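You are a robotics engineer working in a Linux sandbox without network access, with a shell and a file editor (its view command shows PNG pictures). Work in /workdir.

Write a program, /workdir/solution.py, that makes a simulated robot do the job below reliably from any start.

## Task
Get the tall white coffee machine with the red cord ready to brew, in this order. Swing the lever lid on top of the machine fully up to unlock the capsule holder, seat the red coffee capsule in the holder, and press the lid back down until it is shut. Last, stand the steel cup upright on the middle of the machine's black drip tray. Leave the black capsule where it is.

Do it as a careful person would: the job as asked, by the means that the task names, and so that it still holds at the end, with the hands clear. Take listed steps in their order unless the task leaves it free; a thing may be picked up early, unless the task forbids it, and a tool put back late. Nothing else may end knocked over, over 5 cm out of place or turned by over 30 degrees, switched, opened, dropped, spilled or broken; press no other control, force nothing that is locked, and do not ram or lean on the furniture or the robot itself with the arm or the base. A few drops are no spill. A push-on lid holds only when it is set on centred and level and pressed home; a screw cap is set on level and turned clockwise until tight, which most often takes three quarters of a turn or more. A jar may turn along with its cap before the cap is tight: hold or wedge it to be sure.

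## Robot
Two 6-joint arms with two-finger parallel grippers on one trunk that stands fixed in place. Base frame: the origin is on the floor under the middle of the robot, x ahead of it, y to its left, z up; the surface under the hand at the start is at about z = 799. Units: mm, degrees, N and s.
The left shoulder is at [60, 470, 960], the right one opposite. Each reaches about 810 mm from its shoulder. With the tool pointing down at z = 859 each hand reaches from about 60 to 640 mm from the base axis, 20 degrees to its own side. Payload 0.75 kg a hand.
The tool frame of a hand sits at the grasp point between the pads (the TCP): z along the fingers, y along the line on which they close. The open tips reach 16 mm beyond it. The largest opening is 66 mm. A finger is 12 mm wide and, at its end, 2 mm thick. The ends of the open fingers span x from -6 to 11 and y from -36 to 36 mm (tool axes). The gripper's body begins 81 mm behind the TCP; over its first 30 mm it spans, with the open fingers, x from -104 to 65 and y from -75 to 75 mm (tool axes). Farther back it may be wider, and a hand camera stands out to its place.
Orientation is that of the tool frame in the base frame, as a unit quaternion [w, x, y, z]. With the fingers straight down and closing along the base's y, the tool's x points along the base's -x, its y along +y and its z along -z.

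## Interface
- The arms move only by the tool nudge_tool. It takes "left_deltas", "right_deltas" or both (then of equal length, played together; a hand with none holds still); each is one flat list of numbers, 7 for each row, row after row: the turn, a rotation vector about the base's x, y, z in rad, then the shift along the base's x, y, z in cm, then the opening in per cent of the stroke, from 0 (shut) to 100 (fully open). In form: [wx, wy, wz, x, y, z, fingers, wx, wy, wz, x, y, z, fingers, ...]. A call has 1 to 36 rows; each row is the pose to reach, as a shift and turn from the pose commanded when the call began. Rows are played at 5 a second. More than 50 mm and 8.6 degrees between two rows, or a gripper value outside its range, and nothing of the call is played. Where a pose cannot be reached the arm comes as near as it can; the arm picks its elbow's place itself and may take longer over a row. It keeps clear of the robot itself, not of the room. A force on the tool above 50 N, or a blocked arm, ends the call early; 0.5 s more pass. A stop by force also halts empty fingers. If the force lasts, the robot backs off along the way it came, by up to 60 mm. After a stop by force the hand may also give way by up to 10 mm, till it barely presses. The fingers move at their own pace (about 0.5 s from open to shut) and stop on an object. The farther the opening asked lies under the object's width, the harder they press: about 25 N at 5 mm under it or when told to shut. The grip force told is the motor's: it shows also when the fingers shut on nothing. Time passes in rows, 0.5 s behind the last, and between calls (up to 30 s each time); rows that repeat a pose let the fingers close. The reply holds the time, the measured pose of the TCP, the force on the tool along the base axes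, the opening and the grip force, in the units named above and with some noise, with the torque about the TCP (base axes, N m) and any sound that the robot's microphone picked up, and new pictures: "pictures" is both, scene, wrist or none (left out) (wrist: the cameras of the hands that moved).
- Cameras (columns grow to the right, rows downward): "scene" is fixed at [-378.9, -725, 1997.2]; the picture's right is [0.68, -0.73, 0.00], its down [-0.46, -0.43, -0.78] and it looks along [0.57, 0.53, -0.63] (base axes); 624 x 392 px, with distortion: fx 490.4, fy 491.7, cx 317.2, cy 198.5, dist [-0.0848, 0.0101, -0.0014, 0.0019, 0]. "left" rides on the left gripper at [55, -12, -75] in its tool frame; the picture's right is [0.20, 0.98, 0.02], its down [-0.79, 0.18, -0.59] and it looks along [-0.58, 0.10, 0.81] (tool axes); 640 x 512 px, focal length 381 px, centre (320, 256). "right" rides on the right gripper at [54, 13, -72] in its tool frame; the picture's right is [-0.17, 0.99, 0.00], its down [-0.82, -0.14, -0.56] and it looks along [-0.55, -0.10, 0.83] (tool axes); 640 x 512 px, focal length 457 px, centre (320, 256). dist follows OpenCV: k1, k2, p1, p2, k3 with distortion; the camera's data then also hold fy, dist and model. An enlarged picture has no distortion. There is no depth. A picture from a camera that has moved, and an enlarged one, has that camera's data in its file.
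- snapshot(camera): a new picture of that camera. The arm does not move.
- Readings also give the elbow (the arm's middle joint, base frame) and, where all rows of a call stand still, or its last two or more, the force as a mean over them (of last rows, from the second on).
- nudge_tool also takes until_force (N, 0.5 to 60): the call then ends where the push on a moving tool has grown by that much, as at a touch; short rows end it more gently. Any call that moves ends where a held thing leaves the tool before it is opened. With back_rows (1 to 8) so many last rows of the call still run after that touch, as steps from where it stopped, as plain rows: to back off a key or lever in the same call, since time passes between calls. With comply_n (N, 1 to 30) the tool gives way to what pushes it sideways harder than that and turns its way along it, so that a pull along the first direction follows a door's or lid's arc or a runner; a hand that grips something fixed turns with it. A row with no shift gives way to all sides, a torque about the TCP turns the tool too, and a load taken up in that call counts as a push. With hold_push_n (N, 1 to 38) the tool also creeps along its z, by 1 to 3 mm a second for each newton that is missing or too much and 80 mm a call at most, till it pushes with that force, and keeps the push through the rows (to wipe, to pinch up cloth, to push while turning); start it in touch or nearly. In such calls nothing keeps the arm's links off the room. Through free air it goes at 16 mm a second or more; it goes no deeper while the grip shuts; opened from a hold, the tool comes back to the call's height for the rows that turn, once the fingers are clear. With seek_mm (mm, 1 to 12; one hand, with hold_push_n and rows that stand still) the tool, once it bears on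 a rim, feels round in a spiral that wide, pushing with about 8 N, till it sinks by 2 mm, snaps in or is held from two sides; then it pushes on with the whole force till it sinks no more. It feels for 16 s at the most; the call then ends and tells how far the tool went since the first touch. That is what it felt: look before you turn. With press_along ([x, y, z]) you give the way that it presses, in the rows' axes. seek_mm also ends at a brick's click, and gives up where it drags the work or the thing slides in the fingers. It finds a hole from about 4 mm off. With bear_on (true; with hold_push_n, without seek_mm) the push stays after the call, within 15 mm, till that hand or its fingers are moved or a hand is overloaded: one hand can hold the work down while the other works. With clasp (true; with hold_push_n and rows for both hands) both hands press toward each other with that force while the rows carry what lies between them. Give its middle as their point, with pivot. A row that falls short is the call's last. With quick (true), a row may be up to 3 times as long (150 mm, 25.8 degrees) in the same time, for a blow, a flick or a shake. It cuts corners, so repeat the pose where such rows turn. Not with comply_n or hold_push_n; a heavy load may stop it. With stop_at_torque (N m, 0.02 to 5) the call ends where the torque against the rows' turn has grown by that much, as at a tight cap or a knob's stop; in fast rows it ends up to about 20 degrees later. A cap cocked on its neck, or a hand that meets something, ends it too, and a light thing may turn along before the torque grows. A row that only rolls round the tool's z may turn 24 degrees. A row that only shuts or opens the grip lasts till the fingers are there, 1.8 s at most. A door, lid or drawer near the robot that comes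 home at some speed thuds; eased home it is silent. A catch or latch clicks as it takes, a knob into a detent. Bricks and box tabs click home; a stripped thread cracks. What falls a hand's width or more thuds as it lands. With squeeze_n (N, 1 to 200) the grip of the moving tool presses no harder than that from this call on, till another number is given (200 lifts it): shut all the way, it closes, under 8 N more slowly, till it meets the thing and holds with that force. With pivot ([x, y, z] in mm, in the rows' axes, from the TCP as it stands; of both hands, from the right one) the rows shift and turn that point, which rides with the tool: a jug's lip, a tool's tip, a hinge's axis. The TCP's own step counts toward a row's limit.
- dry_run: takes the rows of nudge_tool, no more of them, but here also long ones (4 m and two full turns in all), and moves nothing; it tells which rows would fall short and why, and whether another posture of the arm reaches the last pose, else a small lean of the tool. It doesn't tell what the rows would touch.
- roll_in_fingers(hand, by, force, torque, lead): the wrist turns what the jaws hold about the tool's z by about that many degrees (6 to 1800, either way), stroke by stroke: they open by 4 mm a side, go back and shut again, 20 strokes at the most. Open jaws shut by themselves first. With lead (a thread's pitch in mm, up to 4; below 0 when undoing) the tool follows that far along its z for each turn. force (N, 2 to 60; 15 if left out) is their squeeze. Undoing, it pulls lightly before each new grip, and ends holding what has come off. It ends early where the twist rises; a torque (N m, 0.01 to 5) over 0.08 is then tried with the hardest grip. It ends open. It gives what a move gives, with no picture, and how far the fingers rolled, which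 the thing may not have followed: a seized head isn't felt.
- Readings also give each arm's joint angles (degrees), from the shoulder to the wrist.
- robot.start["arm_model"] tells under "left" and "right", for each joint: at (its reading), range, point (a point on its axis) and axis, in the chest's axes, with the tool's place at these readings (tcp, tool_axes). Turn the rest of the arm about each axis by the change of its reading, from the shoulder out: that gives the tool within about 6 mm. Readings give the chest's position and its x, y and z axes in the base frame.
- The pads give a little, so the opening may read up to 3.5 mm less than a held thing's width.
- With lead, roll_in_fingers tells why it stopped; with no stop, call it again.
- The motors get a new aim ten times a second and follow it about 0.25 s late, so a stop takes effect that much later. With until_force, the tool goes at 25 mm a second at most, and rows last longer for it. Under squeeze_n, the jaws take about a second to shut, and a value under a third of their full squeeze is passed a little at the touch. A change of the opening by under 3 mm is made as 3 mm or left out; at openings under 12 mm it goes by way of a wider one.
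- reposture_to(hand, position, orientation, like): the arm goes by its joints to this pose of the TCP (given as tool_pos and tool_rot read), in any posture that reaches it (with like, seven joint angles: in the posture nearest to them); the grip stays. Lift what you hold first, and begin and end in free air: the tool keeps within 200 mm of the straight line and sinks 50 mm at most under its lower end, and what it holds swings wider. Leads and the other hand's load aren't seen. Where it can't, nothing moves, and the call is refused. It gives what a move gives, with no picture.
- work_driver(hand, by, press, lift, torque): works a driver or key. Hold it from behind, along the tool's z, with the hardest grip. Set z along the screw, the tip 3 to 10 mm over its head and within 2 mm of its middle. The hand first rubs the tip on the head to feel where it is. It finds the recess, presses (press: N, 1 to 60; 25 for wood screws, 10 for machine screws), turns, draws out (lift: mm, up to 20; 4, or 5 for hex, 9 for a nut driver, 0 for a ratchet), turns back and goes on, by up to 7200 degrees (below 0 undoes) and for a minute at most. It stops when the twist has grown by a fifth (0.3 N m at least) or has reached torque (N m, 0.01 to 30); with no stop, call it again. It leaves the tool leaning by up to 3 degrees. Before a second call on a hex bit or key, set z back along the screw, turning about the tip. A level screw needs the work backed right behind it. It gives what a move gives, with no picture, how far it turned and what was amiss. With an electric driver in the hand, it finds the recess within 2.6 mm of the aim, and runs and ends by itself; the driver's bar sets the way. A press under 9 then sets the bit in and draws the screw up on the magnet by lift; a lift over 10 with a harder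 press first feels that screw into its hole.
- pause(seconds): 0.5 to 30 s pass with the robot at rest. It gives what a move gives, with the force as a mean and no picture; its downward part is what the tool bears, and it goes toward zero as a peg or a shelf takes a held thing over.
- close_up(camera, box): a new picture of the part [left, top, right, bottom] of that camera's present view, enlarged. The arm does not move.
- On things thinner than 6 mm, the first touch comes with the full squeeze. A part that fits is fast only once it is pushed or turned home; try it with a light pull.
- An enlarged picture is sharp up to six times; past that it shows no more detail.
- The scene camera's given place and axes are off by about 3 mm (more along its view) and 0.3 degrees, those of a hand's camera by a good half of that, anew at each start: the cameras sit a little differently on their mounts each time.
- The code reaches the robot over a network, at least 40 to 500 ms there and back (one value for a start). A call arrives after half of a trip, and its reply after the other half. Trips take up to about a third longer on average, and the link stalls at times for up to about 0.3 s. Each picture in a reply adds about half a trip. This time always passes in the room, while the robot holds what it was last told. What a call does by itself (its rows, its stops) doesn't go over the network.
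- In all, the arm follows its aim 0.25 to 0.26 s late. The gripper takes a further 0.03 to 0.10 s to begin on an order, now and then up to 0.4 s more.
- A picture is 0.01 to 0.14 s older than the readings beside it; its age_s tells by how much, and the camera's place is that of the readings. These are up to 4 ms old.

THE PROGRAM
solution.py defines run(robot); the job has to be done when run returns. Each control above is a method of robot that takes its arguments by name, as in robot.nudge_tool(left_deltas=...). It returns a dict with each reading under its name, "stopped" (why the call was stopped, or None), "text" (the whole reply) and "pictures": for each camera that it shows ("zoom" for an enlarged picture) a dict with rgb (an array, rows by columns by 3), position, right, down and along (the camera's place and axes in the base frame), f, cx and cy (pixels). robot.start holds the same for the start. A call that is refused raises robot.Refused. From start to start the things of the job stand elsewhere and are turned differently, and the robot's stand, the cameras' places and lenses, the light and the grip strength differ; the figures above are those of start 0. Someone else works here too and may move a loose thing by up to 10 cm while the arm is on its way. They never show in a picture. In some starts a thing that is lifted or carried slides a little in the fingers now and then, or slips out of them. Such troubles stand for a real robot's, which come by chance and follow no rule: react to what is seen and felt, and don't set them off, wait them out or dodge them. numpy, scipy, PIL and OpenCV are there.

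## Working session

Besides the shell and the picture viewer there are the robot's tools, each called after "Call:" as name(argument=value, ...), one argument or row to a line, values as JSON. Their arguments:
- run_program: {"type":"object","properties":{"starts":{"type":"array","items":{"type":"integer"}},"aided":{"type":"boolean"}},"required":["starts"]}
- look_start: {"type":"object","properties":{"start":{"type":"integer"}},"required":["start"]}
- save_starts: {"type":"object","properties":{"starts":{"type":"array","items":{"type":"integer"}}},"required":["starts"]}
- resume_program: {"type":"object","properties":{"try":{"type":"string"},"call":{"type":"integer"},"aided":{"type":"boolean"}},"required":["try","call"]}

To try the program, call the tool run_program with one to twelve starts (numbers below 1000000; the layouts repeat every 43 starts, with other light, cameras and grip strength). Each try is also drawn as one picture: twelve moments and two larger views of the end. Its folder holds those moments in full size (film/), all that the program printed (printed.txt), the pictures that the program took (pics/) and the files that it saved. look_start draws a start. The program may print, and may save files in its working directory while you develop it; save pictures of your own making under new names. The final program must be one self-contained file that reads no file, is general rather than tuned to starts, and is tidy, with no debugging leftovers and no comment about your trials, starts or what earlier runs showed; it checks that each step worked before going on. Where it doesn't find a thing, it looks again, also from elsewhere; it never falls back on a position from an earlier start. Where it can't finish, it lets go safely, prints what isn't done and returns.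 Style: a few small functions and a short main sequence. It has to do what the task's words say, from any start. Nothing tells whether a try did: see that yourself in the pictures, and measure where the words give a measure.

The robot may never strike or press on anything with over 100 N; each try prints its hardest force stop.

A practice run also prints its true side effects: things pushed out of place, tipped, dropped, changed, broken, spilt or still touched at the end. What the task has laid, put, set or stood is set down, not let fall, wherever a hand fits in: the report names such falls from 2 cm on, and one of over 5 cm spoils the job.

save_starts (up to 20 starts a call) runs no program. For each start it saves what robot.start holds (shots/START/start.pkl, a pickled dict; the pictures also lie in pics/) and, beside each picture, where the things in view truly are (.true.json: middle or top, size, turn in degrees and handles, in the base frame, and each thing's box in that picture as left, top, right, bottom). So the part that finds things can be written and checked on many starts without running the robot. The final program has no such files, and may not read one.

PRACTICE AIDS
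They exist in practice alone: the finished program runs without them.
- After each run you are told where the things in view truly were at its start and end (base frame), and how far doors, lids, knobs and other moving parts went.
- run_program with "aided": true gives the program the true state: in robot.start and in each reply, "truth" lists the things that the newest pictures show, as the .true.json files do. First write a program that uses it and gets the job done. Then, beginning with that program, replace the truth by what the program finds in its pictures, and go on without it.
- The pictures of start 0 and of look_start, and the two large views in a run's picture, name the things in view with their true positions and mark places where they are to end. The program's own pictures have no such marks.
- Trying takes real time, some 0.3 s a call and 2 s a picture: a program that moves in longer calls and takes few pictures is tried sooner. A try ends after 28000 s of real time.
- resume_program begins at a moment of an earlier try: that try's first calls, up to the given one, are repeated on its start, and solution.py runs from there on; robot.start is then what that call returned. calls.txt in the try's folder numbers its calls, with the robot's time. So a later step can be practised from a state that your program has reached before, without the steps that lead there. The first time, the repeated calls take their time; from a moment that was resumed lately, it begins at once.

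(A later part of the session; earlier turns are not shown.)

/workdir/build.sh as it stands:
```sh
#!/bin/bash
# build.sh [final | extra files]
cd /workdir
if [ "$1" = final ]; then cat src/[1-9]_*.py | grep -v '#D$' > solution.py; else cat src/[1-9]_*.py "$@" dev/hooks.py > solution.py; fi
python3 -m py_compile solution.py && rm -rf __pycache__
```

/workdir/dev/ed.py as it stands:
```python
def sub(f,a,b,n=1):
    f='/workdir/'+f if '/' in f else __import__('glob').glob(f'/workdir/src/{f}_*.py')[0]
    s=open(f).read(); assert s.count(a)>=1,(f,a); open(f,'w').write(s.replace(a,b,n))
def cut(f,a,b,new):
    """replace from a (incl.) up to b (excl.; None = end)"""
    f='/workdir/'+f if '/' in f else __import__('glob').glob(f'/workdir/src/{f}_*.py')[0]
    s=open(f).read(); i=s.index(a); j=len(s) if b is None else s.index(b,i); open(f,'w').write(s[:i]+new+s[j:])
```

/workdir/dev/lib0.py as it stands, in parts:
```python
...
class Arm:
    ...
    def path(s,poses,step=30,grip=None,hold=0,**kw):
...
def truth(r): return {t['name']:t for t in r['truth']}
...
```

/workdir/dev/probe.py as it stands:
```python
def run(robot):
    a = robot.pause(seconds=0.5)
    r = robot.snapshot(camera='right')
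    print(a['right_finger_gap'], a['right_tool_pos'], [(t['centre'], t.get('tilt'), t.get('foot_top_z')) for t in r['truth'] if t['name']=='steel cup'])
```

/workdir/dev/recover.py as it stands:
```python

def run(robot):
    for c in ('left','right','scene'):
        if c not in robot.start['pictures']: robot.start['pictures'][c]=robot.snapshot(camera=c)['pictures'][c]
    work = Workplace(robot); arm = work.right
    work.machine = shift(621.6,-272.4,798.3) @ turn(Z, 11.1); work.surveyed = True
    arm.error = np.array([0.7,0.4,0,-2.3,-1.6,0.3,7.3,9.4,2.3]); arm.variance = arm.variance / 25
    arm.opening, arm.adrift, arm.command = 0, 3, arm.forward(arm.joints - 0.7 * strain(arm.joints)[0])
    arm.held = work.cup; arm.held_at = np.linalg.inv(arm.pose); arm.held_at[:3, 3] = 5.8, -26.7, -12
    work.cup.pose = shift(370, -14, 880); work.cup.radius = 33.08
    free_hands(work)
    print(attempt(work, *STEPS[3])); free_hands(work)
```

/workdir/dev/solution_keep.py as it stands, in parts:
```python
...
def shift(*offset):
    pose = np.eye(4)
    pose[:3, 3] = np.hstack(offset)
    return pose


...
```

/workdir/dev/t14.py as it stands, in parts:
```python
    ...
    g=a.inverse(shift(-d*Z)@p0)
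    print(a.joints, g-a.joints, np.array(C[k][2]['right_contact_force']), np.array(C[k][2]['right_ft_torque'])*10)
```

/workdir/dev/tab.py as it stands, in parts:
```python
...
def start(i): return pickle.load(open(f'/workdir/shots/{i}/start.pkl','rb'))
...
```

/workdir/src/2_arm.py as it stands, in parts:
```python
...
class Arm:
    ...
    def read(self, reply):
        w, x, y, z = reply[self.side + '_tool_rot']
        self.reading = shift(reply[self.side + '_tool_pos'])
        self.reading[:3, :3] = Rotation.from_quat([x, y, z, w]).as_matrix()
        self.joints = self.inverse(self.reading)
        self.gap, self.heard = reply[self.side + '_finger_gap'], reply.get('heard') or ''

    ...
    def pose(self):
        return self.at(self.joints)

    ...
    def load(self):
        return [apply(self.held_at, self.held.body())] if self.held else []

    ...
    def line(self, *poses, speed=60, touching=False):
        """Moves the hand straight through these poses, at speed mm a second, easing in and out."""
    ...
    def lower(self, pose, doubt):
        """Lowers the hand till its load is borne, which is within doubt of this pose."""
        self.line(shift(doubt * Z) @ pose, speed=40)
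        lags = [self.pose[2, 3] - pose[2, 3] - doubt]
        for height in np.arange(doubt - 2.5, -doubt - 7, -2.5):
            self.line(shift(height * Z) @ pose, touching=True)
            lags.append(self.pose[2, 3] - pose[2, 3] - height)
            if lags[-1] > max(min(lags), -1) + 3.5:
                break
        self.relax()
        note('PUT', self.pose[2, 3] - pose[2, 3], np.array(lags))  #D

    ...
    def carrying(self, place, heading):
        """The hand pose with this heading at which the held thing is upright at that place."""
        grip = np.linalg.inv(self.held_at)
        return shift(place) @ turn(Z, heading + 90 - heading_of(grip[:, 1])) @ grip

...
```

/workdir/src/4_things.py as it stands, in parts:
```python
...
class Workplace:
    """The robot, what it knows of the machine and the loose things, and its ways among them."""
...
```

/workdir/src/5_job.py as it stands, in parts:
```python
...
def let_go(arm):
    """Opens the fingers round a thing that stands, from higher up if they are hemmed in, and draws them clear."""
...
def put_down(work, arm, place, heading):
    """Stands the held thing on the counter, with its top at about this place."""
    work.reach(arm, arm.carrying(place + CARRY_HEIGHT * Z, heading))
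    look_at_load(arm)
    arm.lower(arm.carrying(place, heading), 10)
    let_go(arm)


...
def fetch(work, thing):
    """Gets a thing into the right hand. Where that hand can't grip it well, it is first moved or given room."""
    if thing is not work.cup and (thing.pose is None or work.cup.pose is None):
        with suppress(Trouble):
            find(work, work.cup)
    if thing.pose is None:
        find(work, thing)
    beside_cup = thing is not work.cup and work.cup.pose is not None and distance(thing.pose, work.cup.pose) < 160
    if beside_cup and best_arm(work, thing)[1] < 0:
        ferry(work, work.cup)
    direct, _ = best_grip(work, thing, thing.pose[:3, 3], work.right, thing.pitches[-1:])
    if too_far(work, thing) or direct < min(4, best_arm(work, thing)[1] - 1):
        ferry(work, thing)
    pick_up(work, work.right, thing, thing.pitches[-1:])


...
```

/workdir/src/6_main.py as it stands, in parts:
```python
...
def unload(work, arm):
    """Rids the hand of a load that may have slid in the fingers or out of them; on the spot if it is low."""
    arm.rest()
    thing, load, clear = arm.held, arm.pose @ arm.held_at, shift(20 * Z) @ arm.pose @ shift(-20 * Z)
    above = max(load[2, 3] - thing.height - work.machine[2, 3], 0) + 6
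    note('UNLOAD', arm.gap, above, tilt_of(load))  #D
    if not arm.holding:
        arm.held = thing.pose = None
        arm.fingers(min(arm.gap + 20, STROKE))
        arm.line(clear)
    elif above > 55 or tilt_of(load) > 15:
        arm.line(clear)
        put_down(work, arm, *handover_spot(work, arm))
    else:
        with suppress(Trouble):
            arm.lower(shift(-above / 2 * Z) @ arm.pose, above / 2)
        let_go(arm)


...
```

Call:
run_program(
  starts=[358,454,455,456,457,458,459,460,461,462,463,464],
)

```text
start 358: the program ran to its end; ended at 277 s after 158 calls; force stops 0; side effects: none; picture: runs/065_start358/film.png
truly, at the start (base frame, mm): capsule lid middle [564.0, -292.0, 1147.0], turned to -0.0 degrees (shut 0.0, open 100.0); coffee capsule middle [322.0, 160.0, 816.0], turned 130.0 degrees; capsule holder top [559.0, -293.0, 1107.0], turned -79.0 degrees; steel cup middle [291.0, 420.0, 845.0], turned 150.0 degrees; coffee machine drip tray top [533.0, -298.0, 869.0], turned -79.0 degrees; humidifier tank middle [625.0, 550.0, 957.0], turned -87.0 degrees; humidifier mist dial middle [544.0, 491.0, 844.0], turned to 0.0 degrees (shut 0.0, open 120.0); capsule coffee machine middle [608.0, -284.0, 965.0], turned -79.0 degrees; television power key middle [648.0, -679.0, 1067.0], slid to -0.0 (shut 0.0, open 2.0); humidifier middle [626.0, 520.0, 927.0], turned -87.0 degrees
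truly, at the end (base frame, mm): capsule lid middle [563.0, -291.0, 1147.0], turned to -0.0 degrees (shut 0.0, open 100.0); capsule holder top [559.0, -292.0, 1107.0], turned -79.0 degrees; steel cup middle [529.0, -296.0, 912.0], turned 88.0 degrees; coffee machine drip tray top [532.0, -297.0, 869.0], turned -79.0 degrees; humidifier mist dial middle [544.0, 491.0, 844.0], turned to 0.0 degrees (shut 0.0, open 120.0); humidifier tank middle [625.0, 550.0, 957.0], turned -87.0 degrees; capsule coffee machine middle [608.0, -283.0, 965.0], turned -79.0 degrees
truly, parts that move: capsule lid turns from 0 (shut) to 100 (open) degrees: -0 at the start, -0 to 100 on the way, -0 at the end; humidifier mist dial turns from 0 (shut) to 120 (open) degrees: 0 at the start, 0 to 0 on the way, 0 at the end; television power key slides from 0 (shut) to 2 (open) mm: -0 at the start, -0 to -0 on the way, -0 at the end; toaster browning dial turns from 0 (shut) to 250 (open) degrees: 100 at the start, 100 to 100 on the way, 100 at the end; toaster cancel button slides from 0 (shut) to 2 (open) mm: -0 at the start, -0 to -0 on the way, -0 at the end; espresso key slides from 0 (shut) to 2 (open) mm: -0 at the start, -0 to -0 on the way, -0 at the end; long coffee key slides from 0 (shut) to 2 (open) mm: -0 at the start, -0 to -0 on the way, -0 at the end
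The machine is ready to brew.

start 454: the program ran to its end; ended at 439 s after 214 calls; force stops 0; side effects: none; picture: runs/065_start454/film.png
truly, at the start (base frame, mm): capsule lid middle [578.0, -254.0, 1143.0], turned to -0.0 degrees (shut 0.0, open 100.0); coffee capsule middle [363.0, 259.0, 813.0], turned -149.0 degrees; steel cup middle [325.0, 481.0, 840.0], turned 143.0 degrees; coffee machine drip tray top [547.0, -260.0, 866.0], turned -79.0 degrees; television power key middle [664.0, -641.0, 1064.0], slid to -0.0 (shut 0.0, open 2.0); humidifier mist dial middle [555.0, 528.0, 841.0], turned to 0.0 degrees (shut 0.0, open 120.0); humidifier tank middle [636.0, 588.0, 954.0], turned -87.0 degrees; capsule coffee machine middle [622.0, -246.0, 961.0], turned -79.0 degrees
truly, at the end (base frame, mm): capsule lid middle [578.0, -253.0, 1143.0], turned to -0.0 degrees (shut 0.0, open 100.0); steel cup middle [544.0, -260.0, 907.0], turned 121.0 degrees; coffee machine drip tray top [547.0, -260.0, 866.0], turned -79.0 degrees; humidifier mist dial middle [555.0, 528.0, 841.0], turned to 0.0 degrees (shut 0.0, open 120.0)
truly, parts that move: capsule lid turns from 0 (shut) to 100 (open) degrees: -0 at the start, -0 to 100 on the way, -0 at the end; television power key slides from 0 (shut) to 2 (open) mm: -0 at the start, -0 to -0 on the way, -0 at the end; humidifier mist dial turns from 0 (shut) to 120 (open) degrees: 0 at the start, 0 to 0 on the way, 0 at the end; toaster browning dial turns from 0 (shut) to 250 (open) degrees: 100 at the start, 100 to 100 on the way, 100 at the end; long coffee key slides from 0 (shut) to 2 (open) mm: -0 at the start, -0 to -0 on the way, -0 at the end; espresso key slides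 from 0 (shut) to 2 (open) mm: -0 at the start, -0 to -0 on the way, -0 at the end; long counter near door turns from 0 (shut) to 100 (open) degrees: 0 at the start, 0 to 0 on the way, 0 at the end; long counter far door turns from 0 (shut) to 100 (open) degrees: 0 at the start, 0 to 0 on the way, 0 at the end
Trying to stand the cup on the tray: the steel cup does not stand where it was expected
The machine is ready to brew.

start 455: the program ran to its end; ended at 229 s after 134 calls; force stops 0; side effects: none; picture: runs/065_start455/film.png
truly, at the start (base frame, mm): capsule lid middle [405.0, -846.0, 1134.0], turned to -0.0 degrees (shut 0.0, open 100.0); coffee capsule middle [557.0, -394.0, 804.0], turned -174.0 degrees; steel cup middle [628.0, -170.0, 831.0], turned 161.0 degrees; coffee machine drip tray top [377.0, -831.0, 857.0], turned -120.0 degrees; long coffee key middle [333.0, -826.0, 1033.0], slid to -0.0 (shut 0.0, open 2.0); espresso key middle [351.0, -795.0, 1033.0], slid to -0.0 (shut 0.0, open 2.0); capsule coffee machine middle [444.0, -869.0, 953.0], turned -120.0 degrees
truly, at the end (base frame, mm): capsule lid middle [404.0, -847.0, 1134.0], turned to -0.0 degrees (shut 0.0, open 100.0); coffee capsule middle [403.0, -846.0, 1109.0], turned 118.0 degrees; steel cup middle [374.0, -833.0, 898.0], turned 59.0 degrees; coffee machine drip tray top [377.0, -831.0, 857.0], turned -120.0 degrees
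truly, parts that move: capsule lid turns from 0 (shut) to 100 (open) degrees: -0 at the start, -0 to 100 on the way, -0 at the end; long coffee key slides from 0 (shut) to 2 (open) mm: -0 at the start, -0 to -0 on the way, -0 at the end; espresso key slides from 0 (shut) to 2 (open) mm: -0 at the start, -0 to -0 on the way, -0 at the end; humidifier mist dial turns from 0 (shut) to 120 (open) degrees: 0 at the start, 0 to 0 on the way, 0 at the end; long counter near door turns from 0 (shut) to 100 (open) degrees: 0 at the start, 0 to 0 on the way, 0 at the end; long counter far door turns from 0 (shut) to 100 (open) degrees: 0 at the start, 0 to 0 on the way, 0 at the end; toaster browning dial turns from 0 (shut) to 250 (open) degrees: 100 at the start, 100 to 100 on the way, 100 at the end
The machine is ready to brew.

start 456: the program ran to its end; ended at 366 s after 194 calls; force stops 0; side effects: none; picture: runs/065_start456/film.png
truly, at the start (base frame, mm): capsule lid middle [585.0, -287.0, 1146.0], turned to -0.0 degrees (shut 0.0, open 100.0); coffee capsule middle [324.0, 237.0, 816.0], turned -62.0 degrees; steel cup middle [284.0, 389.0, 845.0], turned 112.0 degrees; coffee machine drip tray top [554.0, -294.0, 869.0], turned -77.0 degrees; long coffee key middle [519.0, -321.0, 1045.0], slid to -0.0 (shut 0.0, open 2.0); espresso key middle [511.0, -286.0, 1045.0], slid to -0.0 (shut 0.0, open 2.0); humidifier tank middle [613.0, 557.0, 957.0], turned -85.0 degrees; humidifier mist dial middle [534.0, 494.0, 844.0], turned to 0.0 degrees (shut 0.0, open 120.0); capsule coffee machine middle [629.0, -277.0, 965.0], turned -77.0 degrees; humidifier middle [615.0, 527.0, 927.0], turned -85.0 degrees; long spoon middle [221.0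, 783.0, 805.0], turned -175.0 degrees
truly, at the end (base frame, mm): capsule lid middle [585.0, -286.0, 1146.0], turned to -0.0 degrees (shut 0.0, open 100.0); steel cup middle [551.0, -291.0, 912.0], turned 87.0 degrees; coffee machine drip tray top [554.0, -294.0, 869.0], turned -77.0 degrees; long spoon middle [221.0, 783.0, 805.0], turned -175.0 degrees; long coffee key middle [519.0, -320.0, 1045.0], slid to -0.0 (shut 0.0, open 2.0); espresso key middle [511.0, -285.0, 1045.0], slid to -0.0 (shut 0.0, open 2.0); humidifier mist dial middle [534.0, 494.0, 844.0], turned to 0.0 degrees (shut 0.0, open 120.0); humidifier tank middle [613.0, 557.0, 957.0], turned -85.0 degrees; toaster lever middle [453.0, 833.0, 928.0], slid to -0.0 (shut 0.0, open 76.0)
truly, parts that move: capsule lid turns from 0 (shut) to 100 (open) degrees: -0 at the start, -0 to 100 on the way, -0 at the end; long coffee key slides from 0 (shut) to 2 (open) mm: -0 at the start, -0 to -0 on the way, -0 at the end; espresso key slides from 0 (shut) to 2 (open) mm: -0 at the start, -0 to -0 on the way, -0 at the end; humidifier mist dial turns from 0 (shut) to 120 (open) degrees: 0 at the start, 0 to 0 on the way, 0 at the end; toaster browning dial turns from 0 (shut) to 250 (open) degrees: 100 at the start, 100 to 100 on the way, 100 at the end; toaster cancel button slides from 0 (shut) to 2 (open) mm: -0 at the start, -0 to -0 on the way, -0 at the end; long counter near door turns from 0 (shut) to 100 (open) degrees: 0 at the start, 0 to 0 on the way, 0 at the end; long counter far door turns from 0 (shut) to 100 (open) degrees: 0 at the start, 0 to 0 on the way, 0 at the end
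Trying to stand the cup on the tray: the steel cup does not stand where it was expected
The machine is ready to brew.

start 457: the program ran to its end; ended at 338 s after 199 calls; force stops 0; side effects: none; picture: runs/065_start457/film.png
truly, at the start (base frame, mm): capsule lid middle [568.0, -253.0, 1148.0], turned to -0.0 degrees (shut 0.0, open 100.0); coffee capsule middle [374.0, 189.0, 817.0], turned 75.0 degrees; steel cup middle [389.0, 427.0, 841.0], turned -169.0 degrees; coffee machine drip tray top [537.0, -260.0, 871.0], turned -79.0 degrees; long coffee key middle [501.0, -285.0, 1047.0], slid to -0.0 (shut 0.0, open 2.0); espresso key middle [494.0, -250.0, 1047.0], slid to -0.0 (shut 0.0, open 2.0); humidifier mist dial middle [548.0, 529.0, 846.0], turned to 0.0 degrees (shut 0.0, open 120.0); television power key middle [653.0, -641.0, 1069.0], slid to -0.0 (shut 0.0, open 2.0); humidifier tank middle [629.0, 588.0, 959.0], turned -87.0 degrees; capsule coffee machine middle [613.0, -245.0, 966.0], turned -79.0 degrees
truly, at the end (base frame, mm): capsule lid middle [569.0, -256.0, 1148.0], turned to -0.0 degrees (shut 0.0, open 100.0); steel cup middle [536.0, -262.0, 908.0], turned 154.0 degrees; coffee machine drip tray top [538.0, -263.0, 871.0], turned -79.0 degrees; long coffee key middle [501.0, -289.0, 1047.0], slid to -0.0 (shut 0.0, open 2.0); espresso key middle [494.0, -253.0, 1047.0], slid to -0.0 (shut 0.0, open 2.0); long spoon middle [246.0, 829.0, 806.0], turned -177.0 degrees; humidifier mist dial middle [548.0, 529.0, 846.0], turned to 0.0 degrees (shut 0.0, open 120.0)
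truly, parts that move: capsule lid turns from 0 (shut) to 100 (open) degrees: -0 at the start, -0 to 100 on the way, -0 at the end; long coffee key slides from 0 (shut) to 2 (open) mm: -0 at the start, -0 to -0 on the way, -0 at the end; espresso key slides from 0 (shut) to 2 (open) mm: -0 at the start, -0 to -0 on the way, -0 at the end; humidifier mist dial turns from 0 (shut) to 120 (open) degrees: 0 at the start, 0 to 0 on the way, 0 at the end; television power key slides from 0 (shut) to 2 (open) mm: -0 at the start, -0 to -0 on the way, -0 at the end; toaster browning dial turns from 0 (shut) to 250 (open) degrees: 100 at the start, 100 to 100 on the way, 100 at the end; long counter near door turns from 0 (shut) to 100 (open) degrees: 0 at the start, 0 to 0 on the way, 0 at the end; long counter far door turns from 0 (shut) to 100 (open) degrees: 0 at the start, 0 to 0 on the way, 0 at the end
Trying to stand the cup on the tray: the steel cup does not stand where it was expected
The machine is ready to brew.

start 458: the program ran to its end; ended at 358 s after 197 calls; force stops 0; side effects: none; picture: runs/065_start458/film.png
truly, at the start (base frame, mm): capsule lid middle [554.0, -235.0, 1150.0], turned to -0.0 degrees (shut 0.0, open 100.0); coffee capsule middle [407.0, 275.0, 820.0], turned 42.0 degrees; steel cup middle [504.0, 420.0, 849.0], turned -149.0 degrees; coffee machine drip tray top [523.0, -240.0, 873.0], turned -82.0 degrees; long coffee key middle [485.0, -264.0, 1049.0], slid to -0.0 (shut 0.0, open 2.0); television power key middle [622.0, -626.0, 1071.0], slid to -0.0 (shut 0.0, open 2.0); humidifier mist dial middle [567.0, 547.0, 848.0], turned to 0.0 degrees (shut 0.0, open 120.0); humidifier tank middle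 [651.0, 603.0, 961.0], turned -90.0 degrees; capsule coffee machine middle [599.0, -229.0, 968.0], turned -82.0 degrees
truly, at the end (base frame, mm): capsule lid middle [554.0, -235.0, 1150.0], turned to -0.0 degrees (shut 0.0, open 100.0); steel cup middle [519.0, -237.0, 916.0], turned -166.0 degrees; coffee machine drip tray top [523.0, -241.0, 873.0], turned -81.0 degrees; long spoon middle [279.0, 861.0, 808.0], turned -180.0 degrees; humidifier mist dial middle [567.0, 547.0, 848.0], turned to 0.0 degrees (shut 0.0, open 120.0)
truly, parts that move: capsule lid turns from 0 (shut) to 100 (open) degrees: -0 at the start, -0 to 100 on the way, -0 at the end; long coffee key slides from 0 (shut) to 2 (open) mm: -0 at the start, -0 to -0 on the way, -0 at the end; television power key slides from 0 (shut) to 2 (open) mm: -0 at the start, -0 to -0 on the way, -0 at the end; humidifier mist dial turns from 0 (shut) to 120 (open) degrees: 0 at the start, 0 to 0 on the way, 0 at the end; espresso key slides from 0 (shut) to 2 (open) mm: -0 at the start, -0 to -0 on the way, -0 at the end
The machine is ready to brew.

start 459: the program ran to its end; ended at 382 s after 191 calls; force stops 0; side effects: none; picture: runs/065_start459/film.png
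truly, at the start (base frame, mm): capsule lid middle [610.0, -377.0, 1153.0], turned to -0.0 degrees (shut 0.0, open 100.0); coffee capsule middle [443.0, 254.0, 822.0], turned 157.0 degrees; capsule holder top [605.0, -377.0, 1114.0], turned -87.0 degrees; steel cup middle [502.0, 355.0, 846.0], turned 42.0 degrees; coffee machine drip tray top [578.0, -379.0, 876.0], turned -87.0 degrees; long coffee key middle [539.0, -399.0, 1052.0], slid to -0.0 (shut 0.0, open 2.0); espresso key middle [537.0, -363.0, 1052.0], slid to -0.0 (shut 0.0, open 2.0); capsule coffee machine middle [655.0, -375.0, 971.0], turned -87.0 degrees; long spoon middle [443.0, 741.0, 811.0], turned 175.0 degrees
truly, at the end (base frame, mm): capsule lid middle [609.0, -376.0, 1153.0], turned to -0.0 degrees (shut 0.0, open 100.0); steel cup middle [582.0, -376.0, 913.0], turned -3.0 degrees; coffee machine drip tray top [578.0, -378.0, 876.0], turned -87.0 degrees; long coffee key middle [538.0, -398.0, 1052.0], slid to -0.0 (shut 0.0, open 2.0); espresso key middle [537.0, -362.0, 1052.0], slid to -0.0 (shut 0.0, open 2.0); long spoon middle [443.0, 741.0, 811.0], turned 175.0 degrees
truly, parts that move: capsule lid turns from 0 (shut) to 100 (open) degrees: -0 at the start, -0 to 100 on the way, -0 at the end; long coffee key slides from 0 (shut) to 2 (open) mm: -0 at the start, -0 to -0 on the way, -0 at the end; espresso key slides from 0 (shut) to 2 (open) mm: -0 at the start, -0 to -0 on the way, -0 at the end; humidifier mist dial turns from 0 (shut) to 120 (open) degrees: 0 at the start, 0 to 0 on the way, 0 at the end; long counter near door turns from 0 (shut) to 100 (open) degrees: 0 at the start, 0 to 0 on the way, 0 at the end; long counter far door turns from 0 (shut) to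 100 (open) degrees: 0 at the start, 0 to 0 on the way, 0 at the end
The machine is ready to brew.

start 460: the program ran to its end; ended at 385 s after 196 calls; force stops 0; side effects: none; picture: runs/065_start460/film.png
truly, at the start (base frame, mm): capsule lid middle [606.0, -314.0, 1139.0], turned to -0.0 degrees (shut 0.0, open 100.0); coffee capsule middle [390.0, 201.0, 809.0], turned 130.0 degrees; capsule holder top [602.0, -315.0, 1100.0], turned -83.0 degrees; steel cup middle [406.0, 397.0, 836.0], turned 81.0 degrees; coffee machine drip tray top [575.0, -318.0, 862.0], turned -83.0 degrees; capsule coffee machine middle [651.0, -309.0, 958.0], turned -83.0 degrees; television power key middle [663.0, -707.0, 1060.0], slid to -0.0 (shut 0.0, open 2.0)
truly, at the end (base frame, mm): capsule lid middle [606.0, -313.0, 1139.0], turned to -0.0 degrees (shut 0.0, open 100.0); capsule holder top [602.0, -314.0, 1100.0], turned -83.0 degrees; steel cup middle [574.0, -316.0, 903.0], turned 38.0 degrees; coffee machine drip tray top [575.0, -317.0, 862.0], turned -83.0 degrees; long coffee key middle [537.0, -340.0, 1038.0], slid to -0.0 (shut 0.0, open 2.0); espresso key middle [532.0, -304.0, 1038.0], slid to -0.0 (shut 0.0, open 2.0)
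truly, parts that move: capsule lid turns from 0 (shut) to 100 (open) degrees: -0 at the start, -0 to 100 on the way, -0 at the end; television power key slides from 0 (shut) to 2 (open) mm: -0 at the start, -0 to -0 on the way, -0 at the end; espresso key slides from 0 (shut) to 2 (open) mm: -0 at the start, -0 to -0 on the way, -0 at the end; long coffee key slides from 0 (shut) to 2 (open) mm: -0 at the start, -0 to -0 on the way, -0 at the end; humidifier mist dial turns from 0 (shut) to 120 (open) degrees: 0 at the start, 0 to 0 on the way, 0 at the end; long counter near door turns from 0 (shut) to 100 (open) degrees: 0 at the start, 0 to 0 on the way, 0 at the end; long counter far door turns from 0 (shut) to 100 (open) degrees: 0 at the start, 0 to 0 on the way, 0 at the end
Trying to stand the cup on the tray: the steel cup does not stand where it was expected
The machine is ready to brew.

start 461: the program ran to its end; ended at 239 s after 135 calls; force stops 0; side effects: none; picture: runs/065_start461/film.png
truly, at the start (base frame, mm): capsule lid middle [398.0, -825.0, 1151.0], turned to -0.0 degrees (shut 0.0, open 100.0); coffee capsule middle [583.0, -386.0, 820.0], turned -47.0 degrees; steel cup middle [730.0, -280.0, 844.0], turned -46.0 degrees; coffee machine drip tray top [372.0, -807.0, 874.0], turned -125.0 degrees; long coffee key middle [329.0, -799.0, 1050.0], slid to -0.0 (shut 0.0, open 2.0); espresso key middle [349.0, -770.0, 1050.0], slid to -0.0 (shut 0.0, open 2.0); capsule coffee machine middle [435.0, -851.0, 969.0], turned -125.0 degrees
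truly, at the end (base frame, mm): capsule lid middle [399.0, -825.0, 1151.0], turned to -0.0 degrees (shut 0.0, open 100.0); coffee capsule middle [393.0, -823.0, 1125.0], turned -117.0 degrees; steel cup middle [371.0, -808.0, 911.0], turned -72.0 degrees; coffee machine drip tray top [373.0, -807.0, 874.0], turned -125.0 degrees; capsule coffee machine middle [436.0, -851.0, 969.0], turned -125.0 degrees
truly, parts that move: capsule lid turns from 0 (shut) to 100 (open) degrees: -0 at the start, -0 to 100 on the way, -0 at the end; long coffee key slides from 0 (shut) to 2 (open) mm: -0 at the start, -0 to -0 on the way, -0 at the end; espresso key slides from 0 (shut) to 2 (open) mm: -0 at the start, -0 to -0 on the way, -0 at the end; humidifier mist dial turns from 0 (shut) to 120 (open) degrees: 0 at the start, 0 to 0 on the way, 0 at the end; long counter near door turns from 0 (shut) to 100 (open) degrees: 0 at the start, 0 to 0 on the way, 0 at the end
The machine is ready to brew.

start 462: the program ran to its end; ended at 366 s after 195 calls; force stops 0; side effects: none; picture: runs/065_start462/film.png
truly, at the start (base frame, mm): capsule lid middle [542.0, -260.0, 1152.0], turned to -0.0 degrees (shut 0.0, open 100.0); coffee capsule middle [368.0, 296.0, 822.0], turned 110.0 degrees; steel cup middle [516.0, 340.0, 851.0], turned -64.0 degrees; coffee machine drip tray top [510.0, -263.0, 875.0], turned -85.0 degrees; espresso key middle [468.0, -249.0, 1051.0], slid to -0.0 (shut 0.0, open 2.0); television power key middle [588.0, -653.0, 1073.0], slid to -0.0 (shut 0.0, open 2.0); capsule coffee machine middle [587.0, -256.0, 970.0], turned -85.0 degrees; humidifier mist dial middle [598.0, 521.0, 850.0], turned to 0.0 degrees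 (shut 0.0, open 120.0); humidifier tank middle [684.0, 572.0, 963.0], turned -93.0 degrees
truly, at the end (base frame, mm): capsule lid middle [542.0, -259.0, 1152.0], turned to -0.0 degrees (shut 0.0, open 100.0); steel cup middle [510.0, -261.0, 918.0], turned -94.0 degrees; long coffee key middle [472.0, -284.0, 1051.0], slid to -0.0 (shut 0.0, open 2.0); espresso key middle [469.0, -249.0, 1051.0], slid to -0.0 (shut 0.0, open 2.0); long spoon middle [327.0, 850.0, 810.0], turned 177.0 degrees; humidifier mist dial middle [598.0, 521.0, 850.0], turned to 0.0 degrees (shut 0.0, open 120.0); capsule coffee machine middle [587.0, -256.0, 970.0], turned -85.0 degrees
truly, parts that move: capsule lid turns from 0 (shut) to 100 (open) degrees: -0 at the start, -0 to 100 on the way, -0 at the end; espresso key slides from 0 (shut) to 2 (open) mm: -0 at the start, -0 to -0 on the way, -0 at the end; television power key slides from 0 (shut) to 2 (open) mm: -0 at the start, -0 to -0 on the way, -0 at the end; humidifier mist dial turns from 0 (shut) to 120 (open) degrees: 0 at the start, 0 to 0 on the way, 0 at the end; long coffee key slides from 0 (shut) to 2 (open) mm: -0 at the start, -0 to -0 on the way, -0 at the end; long counter near door turns from 0 (shut) to 100 (open) degrees: 0 at the start, 0 to 0 on the way, 0 at the end; long counter far door turns from 0 (shut) to 100 (open) degrees: 0 at the start, 0 to 0 on the way, 0 at the end
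Trying to stand the cup on the tray: the steel cup does not stand where it was expected
The machine is ready to brew.

start 463: the program ran to its end; ended at 343 s after 193 calls; force stops 0; side effects: none; picture: runs/065_start463/film.png
truly, at the start (base frame, mm): capsule lid middle [559.0, -222.0, 1139.0], turned to -0.0 degrees (shut 0.0, open 100.0); coffee capsule middle [357.0, 288.0, 808.0], turned 81.0 degrees; steel cup middle [547.0, 337.0, 837.0], turned 27.0 degrees; coffee machine drip tray top [528.0, -226.0, 861.0], turned -84.0 degrees; television power key middle [609.0, -616.0, 1060.0], slid to -0.0 (shut 0.0, open 2.0); capsule coffee machine middle [604.0, -218.0, 957.0], turned -84.0 degrees
truly, at the end (base frame, mm): capsule lid middle [559.0, -224.0, 1139.0], turned to -0.0 degrees (shut 0.0, open 100.0); steel cup middle [528.0, -225.0, 904.0], turned -11.0 degrees
truly, parts that move: capsule lid turns from 0 (shut) to 100 (open) degrees: -0 at the start, -0 to 100 on the way, -0 at the end; television power key slides from 0 (shut) to 2 (open) mm: -0 at the start, -0 to -0 on the way, -0 at the end; espresso key slides from 0 (shut) to 2 (open) mm: -0 at the start, -0 to -0 on the way, -0 at the end; long coffee key slides from 0 (shut) to 2 (open) mm: -0 at the start, -0 to -0 on the way, -0 at the end; humidifier mist dial turns from 0 (shut) to 120 (open) degrees: 0 at the start, 0 to 0 on the way, 0 at the end; long counter near door turns from 0 (shut) to 100 (open) degrees: 0 at the start, 0 to 0 on the way, 0 at the end
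The machine is ready to brew.

start 464: the program ran to its end; ended at 351 s after 186 calls; force stops 0; side effects: none; picture: runs/065_start464/film.png
truly, at the start (base frame, mm): capsule lid middle [565.0, -267.0, 1145.0], turned to -0.0 degrees (shut 0.0, open 100.0); coffee capsule middle [408.0, 293.0, 815.0], turned -83.0 degrees; steel cup middle [390.0, 392.0, 839.0], turned -113.0 degrees; coffee machine drip tray top [535.0, -274.0, 868.0], turned -79.0 degrees; long coffee key middle [498.0, -299.0, 1044.0], slid to -0.0 (shut 0.0, open 2.0); espresso key middle [491.0, -264.0, 1044.0], slid to -0.0 (shut 0.0, open 2.0); humidifier mist dial middle [547.0, 515.0, 843.0], turned to 0.0 degrees (shut 0.0, open 120.0); humidifier tank middle [628.0, 574.0, 956.0], turned -87.0 degrees; television power key middle [650.0, -655.0, 1066.0], slid to -0.0 (shut 0.0, open 2.0); capsule coffee machine middle [610.0, -259.0, 963.0], turned -79.0 degrees
truly, at the end (base frame, mm): capsule lid middle [566.0, -267.0, 1145.0], turned to -0.0 degrees (shut 0.0, open 100.0); coffee capsule middle [561.0, -271.0, 1120.0], turned -163.0 degrees; steel cup middle [535.0, -271.0, 906.0], turned 114.0 degrees; coffee machine drip tray top [535.0, -274.0, 868.0], turned -79.0 degrees; long coffee key middle [498.0, -299.0, 1044.0], slid to -0.0 (shut 0.0, open 2.0); long spoon middle [246.0, 816.0, 803.0], turned -177.0 degrees; espresso key middle [492.0, -264.0, 1044.0], slid to -0.0 (shut 0.0, open 2.0); humidifier mist dial middle [547.0, 515.0, 843.0], turned to 0.0 degrees (shut 0.0, open 120.0)
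truly, parts that move: capsule lid turns from 0 (shut) to 100 (open) degrees: -0 at the start, -0 to 100 on the way, -0 at the end; long coffee key slides from 0 (shut) to 2 (open) mm: -0 at the start, -0 to -0 on the way, -0 at the end; espresso key slides from 0 (shut) to 2 (open) mm: -0 at the start, -0 to -0 on the way, -0 at the end; humidifier mist dial turns from 0 (shut) to 120 (open) degrees: 0 at the start, 0 to 0 on the way, 0 at the end; television power key slides from 0 (shut) to 2 (open) mm: -0 at the start, -0 to -0 on the way, -0 at the end; toaster browning dial turns from 0 (shut) to 250 (open) degrees: 100 at the start, 100 to 100 on the way, 100 at the end; long counter near door turns from 0 (shut) to 100 (open) degrees: 0 at the start, 0 to 0 on the way, 0 at the end; long counter far door turns from 0 (shut) to 100 (open) degrees: 0 at the start, 0 to 0 on the way, 0 at the end
The machine is ready to brew.
```

```bash
cd /workdir && python3 - <<'E'
import glob,re,numpy as np
rows=[]
for f in sorted(glob.glob('runs/0[3-6]*/log.txt')):
    L=open(f).read().splitlines()
    for i,l in enumerate(L):
        m=re.match(r'\d+ PUT (\S+) \[(.*)\]',l)
        if m:
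            lags=np.array(m.group(2).split(),float); kind='tray' if 'STAND' in L[i+1] else 'ctr'
            rows.append((kind,f[5:-8],float(m.group(1)),lags))
for kind in ('tray','ctr'):
    R=[r for r in rows if r[0]==kind]
    print(kind,len(R),'first lag',np.percentile([r[3][0] for r in R],[0,5,50,95,100]),'end height',np.percentile([r[2] for r in R],[0,5,50,95,100]),'last lag',np.percentile([r[3][-1] for r in R],[0,5,50,95,100]))
    for r in sorted(R,key=lambda r:-r[2])[:5]: print('  ',r[1:])
    for r in sorted(R,key=lambda r:-r[3][0])[:3]: print('  f',r[1:])
    print('  rise in free air',np.percentile([max([0]+[l[k]-max(l[:k+1].min(),-1) for k in range(len(l)-3)]) for l in (r[3] for r in R)],[50,90,99,100]))
E
```

```text
tray 67 first lag [-5.6  -3.24 -0.8   2.24  3.2 ] end height [-2.7  -1.88  1.1   5.35 12.1 ] last lag [2.5  2.63 3.8  4.94 6.  ]
   ('041_start371', 12.1, array([0.9, 3.2, 5.4]))
   ('034_start365', 7.1, array([-1. , -0.8,  0.9,  2.7]))
   ('034_start367', 5.8, array([-3.6, -1. , -0.6,  0.7,  2.9]))
   ('034_start360', 5.5, array([-1.8, -0.4,  1. ,  1. ,  2.5]))
   ('043_start380', 5.0, array([-1.9, -1.7, -1.8,  0.4,  2.8]))
  f ('060_start310', 0.76, array([3.2, 0.3, 0.4, 0.2, 0.7, 2.7, 3.9]))
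  f ('033_start310', 0.48, array([ 3. ,  1. , -0.2, -0.5,  0. ,  1.2,  3.5]))
  f ('034_start358', 1.3, array([2.5, 1. , 0.8, 1.8, 0.3, 2.1, 4.5]))
  rise in free air [0.6   1.7   2.168 2.3  ]
ctr 112 first lag [-5.6   -4.345 -1.2    2.09   5.4  ] end height [-2.9   -1.045  1.3    6.885 16.5  ] last lag [ 2.5    2.7    3.75   5.245 10.1  ]
   ('063_start358', 16.5, array([-0.4,  1.4,  3.7]))
   ('032_start310', 15.0, array([ 5.4,  7.6, 10.1]))
   ('043_start379', 12.8, array([3.1, 5.4, 7.8]))
   ('049_start213', 9.8, array([1. , 2.7, 4.7]))
   ('043_start384', 7.9, array([0.7, 2.1, 3.3, 5.2]))
  f ('032_start310', 15.0, array([ 5.4,  7.6, 10.1]))
  f ('032_start304', 0.26, array([ 4.6, -0.7, -2.9, -2.2,  0.1,  2.7]))
  f ('065_start458', 1.1, array([ 4. , -3.4, -2.7, -0.4,  1.7,  3.6]))
  rise in free air [0.    1.39  2.178 2.4  ]
```

```bash
cd /workdir && python3 - <<'E'
import sys; sys.path.insert(0,'dev')
from ed import *
sub('2','''            self.line(shift(height * Z) @ pose, touching=True)
            lags.append(self.pose[2, 3] - pose[2, 3] - height)
            if lags[-1] > max(min(lags), -1) + 3.5:
                break
''','''            if lags[-1] > np.clip(min(lags), -1, 3) + 3.5:
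                break
            self.line(shift(height * Z) @ pose, touching=True)
            lags.append(self.pose[2, 3] - pose[2, 3] - height)
''')
sub('5',"arm.lower(arm.carrying(place, heading), 10)","arm.lower(arm.carrying(place, heading), 17)")
sub('6',"work.machine[2, 3], 0) + 6\n","work.machine[2, 3], 0)\n")
sub('6',"above > 55 or","above > 50 or")
sub('6',"arm.pose, above / 2)","arm.pose, above / 2 + 12)")
E
./build.sh dev/recover.py
```

```text
(no output)
```

Call:
resume_program(
  try="060_start358",
  call=121,
  aided=true,
)

```text
start 358: the program ran to its end; ended at 344 s after 107 calls; force stops 0; side effects: steel cup tipped; picture: runs/066_start358/film.png
truly, at the start (base frame, mm): capsule lid middle [564.0, -292.0, 1147.0], turned to -0.0 degrees (shut 0.0, open 100.0); coffee capsule middle [322.0, 160.0, 816.0], turned 130.0 degrees; capsule holder top [559.0, -293.0, 1107.0], turned -79.0 degrees; steel cup middle [291.0, 420.0, 845.0], turned 150.0 degrees; coffee machine drip tray top [533.0, -298.0, 869.0], turned -79.0 degrees; humidifier tank middle [625.0, 550.0, 957.0], turned -87.0 degrees; humidifier mist dial middle [544.0, 491.0, 844.0], turned to 0.0 degrees (shut 0.0, open 120.0); capsule coffee machine middle [608.0, -284.0, 965.0], turned -79.0 degrees; television power key middle [648.0, -679.0, 1067.0], slid to -0.0 (shut 0.0, open 2.0); humidifier middle [626.0, 520.0, 927.0], turned -87.0 degrees
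truly, at the end (base frame, mm): capsule lid middle [564.0, -291.0, 1147.0], turned to -0.0 degrees (shut 0.0, open 100.0); capsule holder top [559.0, -293.0, 1107.0], turned -79.0 degrees; steel cup middle [516.0, -157.0, 832.0], turned -173.0 degrees; coffee machine drip tray top [533.0, -298.0, 869.0], turned -79.0 degrees; long spoon middle [242.0, 791.0, 805.0], turned -177.0 degrees; humidifier mist dial middle [544.0, 491.0, 844.0], turned to 0.0 degrees (shut 0.0, open 120.0); toaster browning dial middle [369.0, 797.0, 840.0], turned to 100.0 degrees (shut 0.0, open 250.0); humidifier tank middle [625.0, 550.0, 957.0], turned -87.0 degrees; capsule coffee machine middle [608.0, -283.0, 965.0], turned -79.0 degrees
truly, parts that move: capsule lid turns from 0 (shut) to 100 (open) degrees: -0 at the start, -0 to -0 on the way, -0 at the end; humidifier mist dial turns from 0 (shut) to 120 (open) degrees: 0 at the start, 0 to 0 on the way, 0 at the end; television power key slides from 0 (shut) to 2 (open) mm: -0 at the start, -0 to -0 on the way, -0 at the end; toaster browning dial turns from 0 (shut) to 250 (open) degrees: 100 at the start, 100 to 100 on the way, 100 at the end; espresso key slides from 0 (shut) to 2 (open) mm: -0 at the start, -0 to -0 on the way, -0 at the end; long coffee key slides from 0 (shut) to 2 (open) mm: -0 at the start, -0 to -0 on the way, -0 at the end
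Trying to stand the cup on the tray: the steel cup does not stand where it was expected
Trying to stand the cup on the tray: the steel cup does not stand where it was expected
Trying to stand the cup on the tray: the steel cup does not stand where it was expected
Trying to stand the cup on the tray: the steel cup does not stand where it was expected
Trying to stand the cup on the tray: the steel cup does not stand where it was expected
Trying to stand the cup on the tray: the steel cup does not stand where it was expected
False
```

```bash
cd /workdir && sed -n 4,22p runs/066_start358/log.txt | cut -c1-130; ./build.sh final
```

```text
4 UNLOAD 1.6 26.8 0.0
5   mv r 2 [457.8 -54 901.3] e [-2.3 -4.5 -12.2] q [56 28 93 -55 38 85] F [0 0 2] 1.6
6   mv r 1 [457.6 -52.1 901.6] e [-2.4 -2.5 -9.4] q [56 28 93 -55 37 85] F [-1 -2 -3] 1.6
7   mv r 1 [458.1 -49.4 901.7] e [-1.8 0.1 -6.9] q [56 29 93 -56 37 86] F [-6 -9 12] 1.6
8   mv r 1 [458.7 -47.7 901.4] e [-1.1 1.8 -4.6] q [56 29 93 -57 37 86] F [-1 -2 17] 1.6
9   mv r 1 [458.8 -47.5 901.3] e [-1 2 -2.3] q [56 29 93 -57 37 87] F [-4 -2 18] 1.6
10   mv r 1 [458.8 -46.7 901.2] e [-1 2.8 0.1] q [56 29 93 -57 37 87] F [-1 0 20] 1.8
11   mv r 1 [458.8 -45.9 901 ] e [-1.1 3.6 2.3] q [56 29 93 -58 37 88] F [-1 1 20] 1.8
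12   mv r 1 [459.1 -45.1 900.7] e [-0.8 4.4 4.5] q [56 29 93 -58 37 88] F [-1 2 21] 1.8
13   mv r 1 [456.4 -48.6 884.3] e [-2.8 -3.4 -16.2] q [56 30 93 -57 37 88] F [2 3 2] 2.5
13 PUT -3.9 [-12.3 -9.5 -6.9 -4.7 -2.3 0.1 2.4 4.5]
13 release c=[458 -102 851] t=35 a=13
14   fingers 50 50.4
15   mv r 12 [416.4 -58.8 930.1] e [-1.5 -1.3 -7.4] q [60 21 98 -52 42 85] F [10 14 -5] 50.4
15 released c=[516 -157 832] t=87 a=15
15  travel right [(0, 0)] -2.0
16   mv r 18 [203.3 -466.3 994.9] e [0.6 0.2 -0.5] q [0 -62 147 0 75 -1] F [9 2 6] 50.4
16  travel right [(0, 0)] -3.8
16  travel right [(0, 0)] -3.8
```

```bash
cd /workdir && python3 - <<'E'
import sys; sys.path.insert(0,'dev')
from ed import *
sub('6','''    else:
        with suppress(Trouble):
            arm.lower(shift(-above / 2 * Z) @ arm.pose, above / 2 + 12)
        let_go(arm)
''','''    elif arm.adrift and arm.gap < thing.firm_gap:  # it slipped down to the counter and is only pinched by its rim
        let_go(arm)
    else:
        arm.lower(shift(-above / 2 * Z) @ arm.pose, above / 2)
        let_go(arm)
''')
E
./build.sh dev/recover.py
```

```text
(no output)
```

Call:
resume_program(
  try="060_start358",
  call=121,
  aided=true,
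)

```text
start 358: the program ran to its end; ended at 520 s after 313 calls; force stops 0; side effects: steel cup tipped; picture: runs/067_start358/film.png
truly, at the start (base frame, mm): capsule lid middle [564.0, -292.0, 1147.0], turned to -0.0 degrees (shut 0.0, open 100.0); coffee capsule middle [322.0, 160.0, 816.0], turned 130.0 degrees; capsule holder top [559.0, -293.0, 1107.0], turned -79.0 degrees; steel cup middle [291.0, 420.0, 845.0], turned 150.0 degrees; coffee machine drip tray top [533.0, -298.0, 869.0], turned -79.0 degrees; humidifier tank middle [625.0, 550.0, 957.0], turned -87.0 degrees; humidifier mist dial middle [544.0, 491.0, 844.0], turned to 0.0 degrees (shut 0.0, open 120.0); capsule coffee machine middle [608.0, -284.0, 965.0], turned -79.0 degrees; television power key middle [648.0, -679.0, 1067.0], slid to -0.0 (shut 0.0, open 2.0); humidifier middle [626.0, 520.0, 927.0], turned -87.0 degrees
truly, at the end (base frame, mm): capsule lid middle [564.0, -291.0, 1147.0], turned to -0.0 degrees (shut 0.0, open 100.0); capsule holder top [559.0, -293.0, 1107.0], turned -79.0 degrees; steel cup middle [517.0, -96.0, 832.0], turned 99.0 degrees; coffee machine drip tray top [533.0, -298.0, 869.0], turned -79.0 degrees; humidifier mist dial middle [544.0, 491.0, 844.0], turned to 0.0 degrees (shut 0.0, open 120.0); humidifier tank middle [625.0, 550.0, 957.0], turned -87.0 degrees
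truly, parts that move: capsule lid turns from 0 (shut) to 100 (open) degrees: -0 at the start, -0 to -0 on the way, -0 at the end; humidifier mist dial turns from 0 (shut) to 120 (open) degrees: 0 at the start, 0 to 0 on the way, 0 at the end; television power key slides from 0 (shut) to 2 (open) mm: -0 at the start, -0 to -0 on the way, -0 at the end; toaster browning dial turns from 0 (shut) to 250 (open) degrees: 100 at the start, 100 to 100 on the way, 100 at the end; espresso key slides from 0 (shut) to 2 (open) mm: -0 at the start, -0 to -0 on the way, -0 at the end; long coffee key slides from 0 (shut) to 2 (open) mm: -0 at the start, -0 to -0 on the way, -0 at the end
Trying to stand the cup on the tray: the steel cup does not stand where it was expected
Trying to stand the cup on the tray: the steel cup does not stand where it was expected
Trying to stand the cup on the tray: the steel cup does not stand where it was expected
Trying to stand the cup on the tray: the steel cup does not stand where it was expected
Trying to stand the cup on the tray: the steel cup does not stand where it was expected
Trying to stand the cup on the tray: the steel cup does not stand where it was expected
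False
```

```bash
cd /workdir && sed -n 4,10p runs/067_start358/log.txt | cut -c1-130; grep -E "  machine|correct r" runs/060_start448/log.txt | awk '$1<140' | tail -6; grep -E "hold|VIA" runs/060_start448/log.txt | cut -c1-100; python3 - <<'E'
import pickle
a,k=pickle.load(open('runs/060_start448/truth.pkl','rb'))
print([(n,x[0],x[-1]) for n,t,x in k if t=='hold'])
E
./build.sh final
```

```text
4 UNLOAD 1.6 26.8 0.0
4 release c=[459 -87 846] t=3 a=4
5   fingers 50 50.2
6   mv r 13 [410.6 -73.1 894.6] e [-7.3 -9.7 -34.4] q [59 24 100 -51 42 84] F [9 14 -6] 50.2
6 released c=[517 -96 832] t=87 a=6
7   mv r 8 [379 -77.6 930.5] e [1.2 0.1 -1.6] q [63 17 103 -48 47 83] F [8 14 -4] 50.2
7  travel right [(0, 0)] -4.0
90   correct r [-0.4 -0.5 6.8 0 -0.1 0 ] -> [-0.9 1 -0.7 1.2 -0.8 4.8 5.4 9.3 6.3]
99   machine [651.8 -272.4 804.5] 4.2
99   correct r [0.9 0.1 0.2 -0.1 0.9 -0 ] -> [-0.9 1.1 -0.7 1.3 -0.7 4.8 7.3 9.7 7.6]
110   machine [652.1 -271.9 804.4] 4.3
110   correct r [0.6 0 0.2 -0 0.7 -0 ] -> [-0.9 1.1 -0.7 1.4 -0.6 4.8 9 9.9 8.7]
138   correct r [0 0 8.2 0.8 -0.2 0 ] -> [-0.9 1.1 -0.7 1.4 -0.6 4.8 9.2 9.8 8.5]
44 hold 35.6 [5.4 0 2.2] (array([4.7, -0.5, 1.6]), array([1 , 1.1, -0.3])) 
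47 hold 35.6 [4.7 -0.5 1.6] (array([4.8, -0.4, 1.3]), array([0 , 0.1, -0 ])) 
70 hold 36.6 [4.8 -0 1.4] (array([5.7, 1.7, 0.5]), array([-0.2, 1.3, 0.1])) 
70 VIA 8.0 [46.5 19.6 112.4 -42.2 22 55 ]
74 hold 34.4 [5.7 1.7 0.5] (array([7.1, 1.7, -5.8]), array([-0.8, -7.6, 0.6])) 
123 hold 2.8 [6.7 -30.1 -7.2] False 
126 hold 2.8 [6.7 -30.1 -7.2] False 
147 hold 6.8 [6.1 -28 -10.9] False 
147 VIA 9.2 [51.9 16.5 113.4 -69.8 23.2 84.7]
151 hold 6.8 [6.1 -28 -10.9] False 
[(44, 'red capsule', 19.5), (47, 'red capsule', 19.5), (70, 'red capsule', 19.5), (74, 'red capsule', 19.5), (123, 'steel cup', np.float64(33.07479095365538)), (126, 'steel cup', np.float64(33.07479095365538)), (147, 'steel cup', np.float64(33.07479095365538)), (151, 'steel cup', np.float64(33.07479095365538))]
```

```bash
cd /workdir; python3 - <<'E'
s=open('dev/recover.py').read()
s=s.replace("    work = Workplace(robot)","    print('start stopped:', robot.start.get('stopped'))\n    work = Workplace(robot)")
open('dev/recover.py','w').write(s)
import pickle
C=pickle.load(open('runs/060_start358/calls.pkl','rb'))
for n,k,r in C:
    if r.get('stopped'): print(r['time_s'],r['right_tool_pos'],r['right_finger_gap'],r['right_contact_force'])
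E
cat > solution.py <<'E'
def run(robot):
    print(robot.start.get('stopped'), robot.start['right_tool_pos'], robot.start['right_finger_gap'])
E
```

```text
204.2 [368.8, -2.3, 901.0] 1.8 [-0.2, 2.1, 0.2]
214.1 [451.5, -77.3, 873.2] 0.0 [-3.0, -4.3, -1.3]
```

Call:
resume_program(
  try="060_start358",
  call=121,
)

```text
start 358: the program ran to its end; ended at 214 s after 0 calls; force stops 0; side effects: steel cup is still touched; picture: runs/068_start358/film.png
truly, at the start (base frame, mm): capsule lid middle [564.0, -292.0, 1147.0], turned to -0.0 degrees (shut 0.0, open 100.0); coffee capsule middle [322.0, 160.0, 816.0], turned 130.0 degrees; capsule holder top [559.0, -293.0, 1107.0], turned -79.0 degrees; steel cup middle [291.0, 420.0, 845.0], turned 150.0 degrees; coffee machine drip tray top [533.0, -298.0, 869.0], turned -79.0 degrees; humidifier tank middle [625.0, 550.0, 957.0], turned -87.0 degrees; humidifier mist dial middle [544.0, 491.0, 844.0], turned to 0.0 degrees (shut 0.0, open 120.0); capsule coffee machine middle [608.0, -284.0, 965.0], turned -79.0 degrees; television power key middle [648.0, -679.0, 1067.0], slid to -0.0 (shut 0.0, open 2.0); humidifier middle [626.0, 520.0, 927.0], turned -87.0 degrees
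truly, at the end (base frame, mm): capsule lid middle [564.0, -291.0, 1147.0], turned to -0.0 degrees (shut 0.0, open 100.0); capsule holder top [559.0, -293.0, 1107.0], turned -79.0 degrees; steel cup middle [459.0, -87.0, 846.0], turned 121.0 degrees; coffee machine drip tray top [533.0, -298.0, 869.0], turned -79.0 degrees; coffee capsule middle [521.0, 134.0, 816.0], turned -177.0 degrees; capsule coffee machine middle [608.0, -283.0, 965.0], turned -79.0 degrees; long spoon middle [242.0, 791.0, 805.0], turned -177.0 degrees; coffee machine tank middle [707.0, -265.0, 942.0], turned -79.0 degrees; humidifier mist dial middle [544.0, 491.0, 844.0], turned to 0.0 degrees (shut 0.0, open 120.0); toaster browning dial middle [369.0, 797.0, 840.0], turned to 100.0 degrees (shut 0.0, open 250.0); humidifier tank middle [625.0, 550.0, 957.0], turned -87.0 degrees
truly, parts that move: capsule lid turns from 0 (shut) to 100 (open) degrees: -0 at the start, -0 to -0 on the way, -0 at the end; humidifier mist dial turns from 0 (shut) to 120 (open) degrees: 0 at the start, 0 to 0 on the way, 0 at the end; television power key slides from 0 (shut) to 2 (open) mm: -0 at the start, -0 to -0 on the way, -0 at the end; toaster browning dial turns from 0 (shut) to 250 (open) degrees: 100 at the start, 100 to 100 on the way, 100 at the end
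None [455.4, -69.2, 899.5] 1.6
```

```bash
cd /workdir && ./build.sh dev/recover.py
```

```text
(no output)
```

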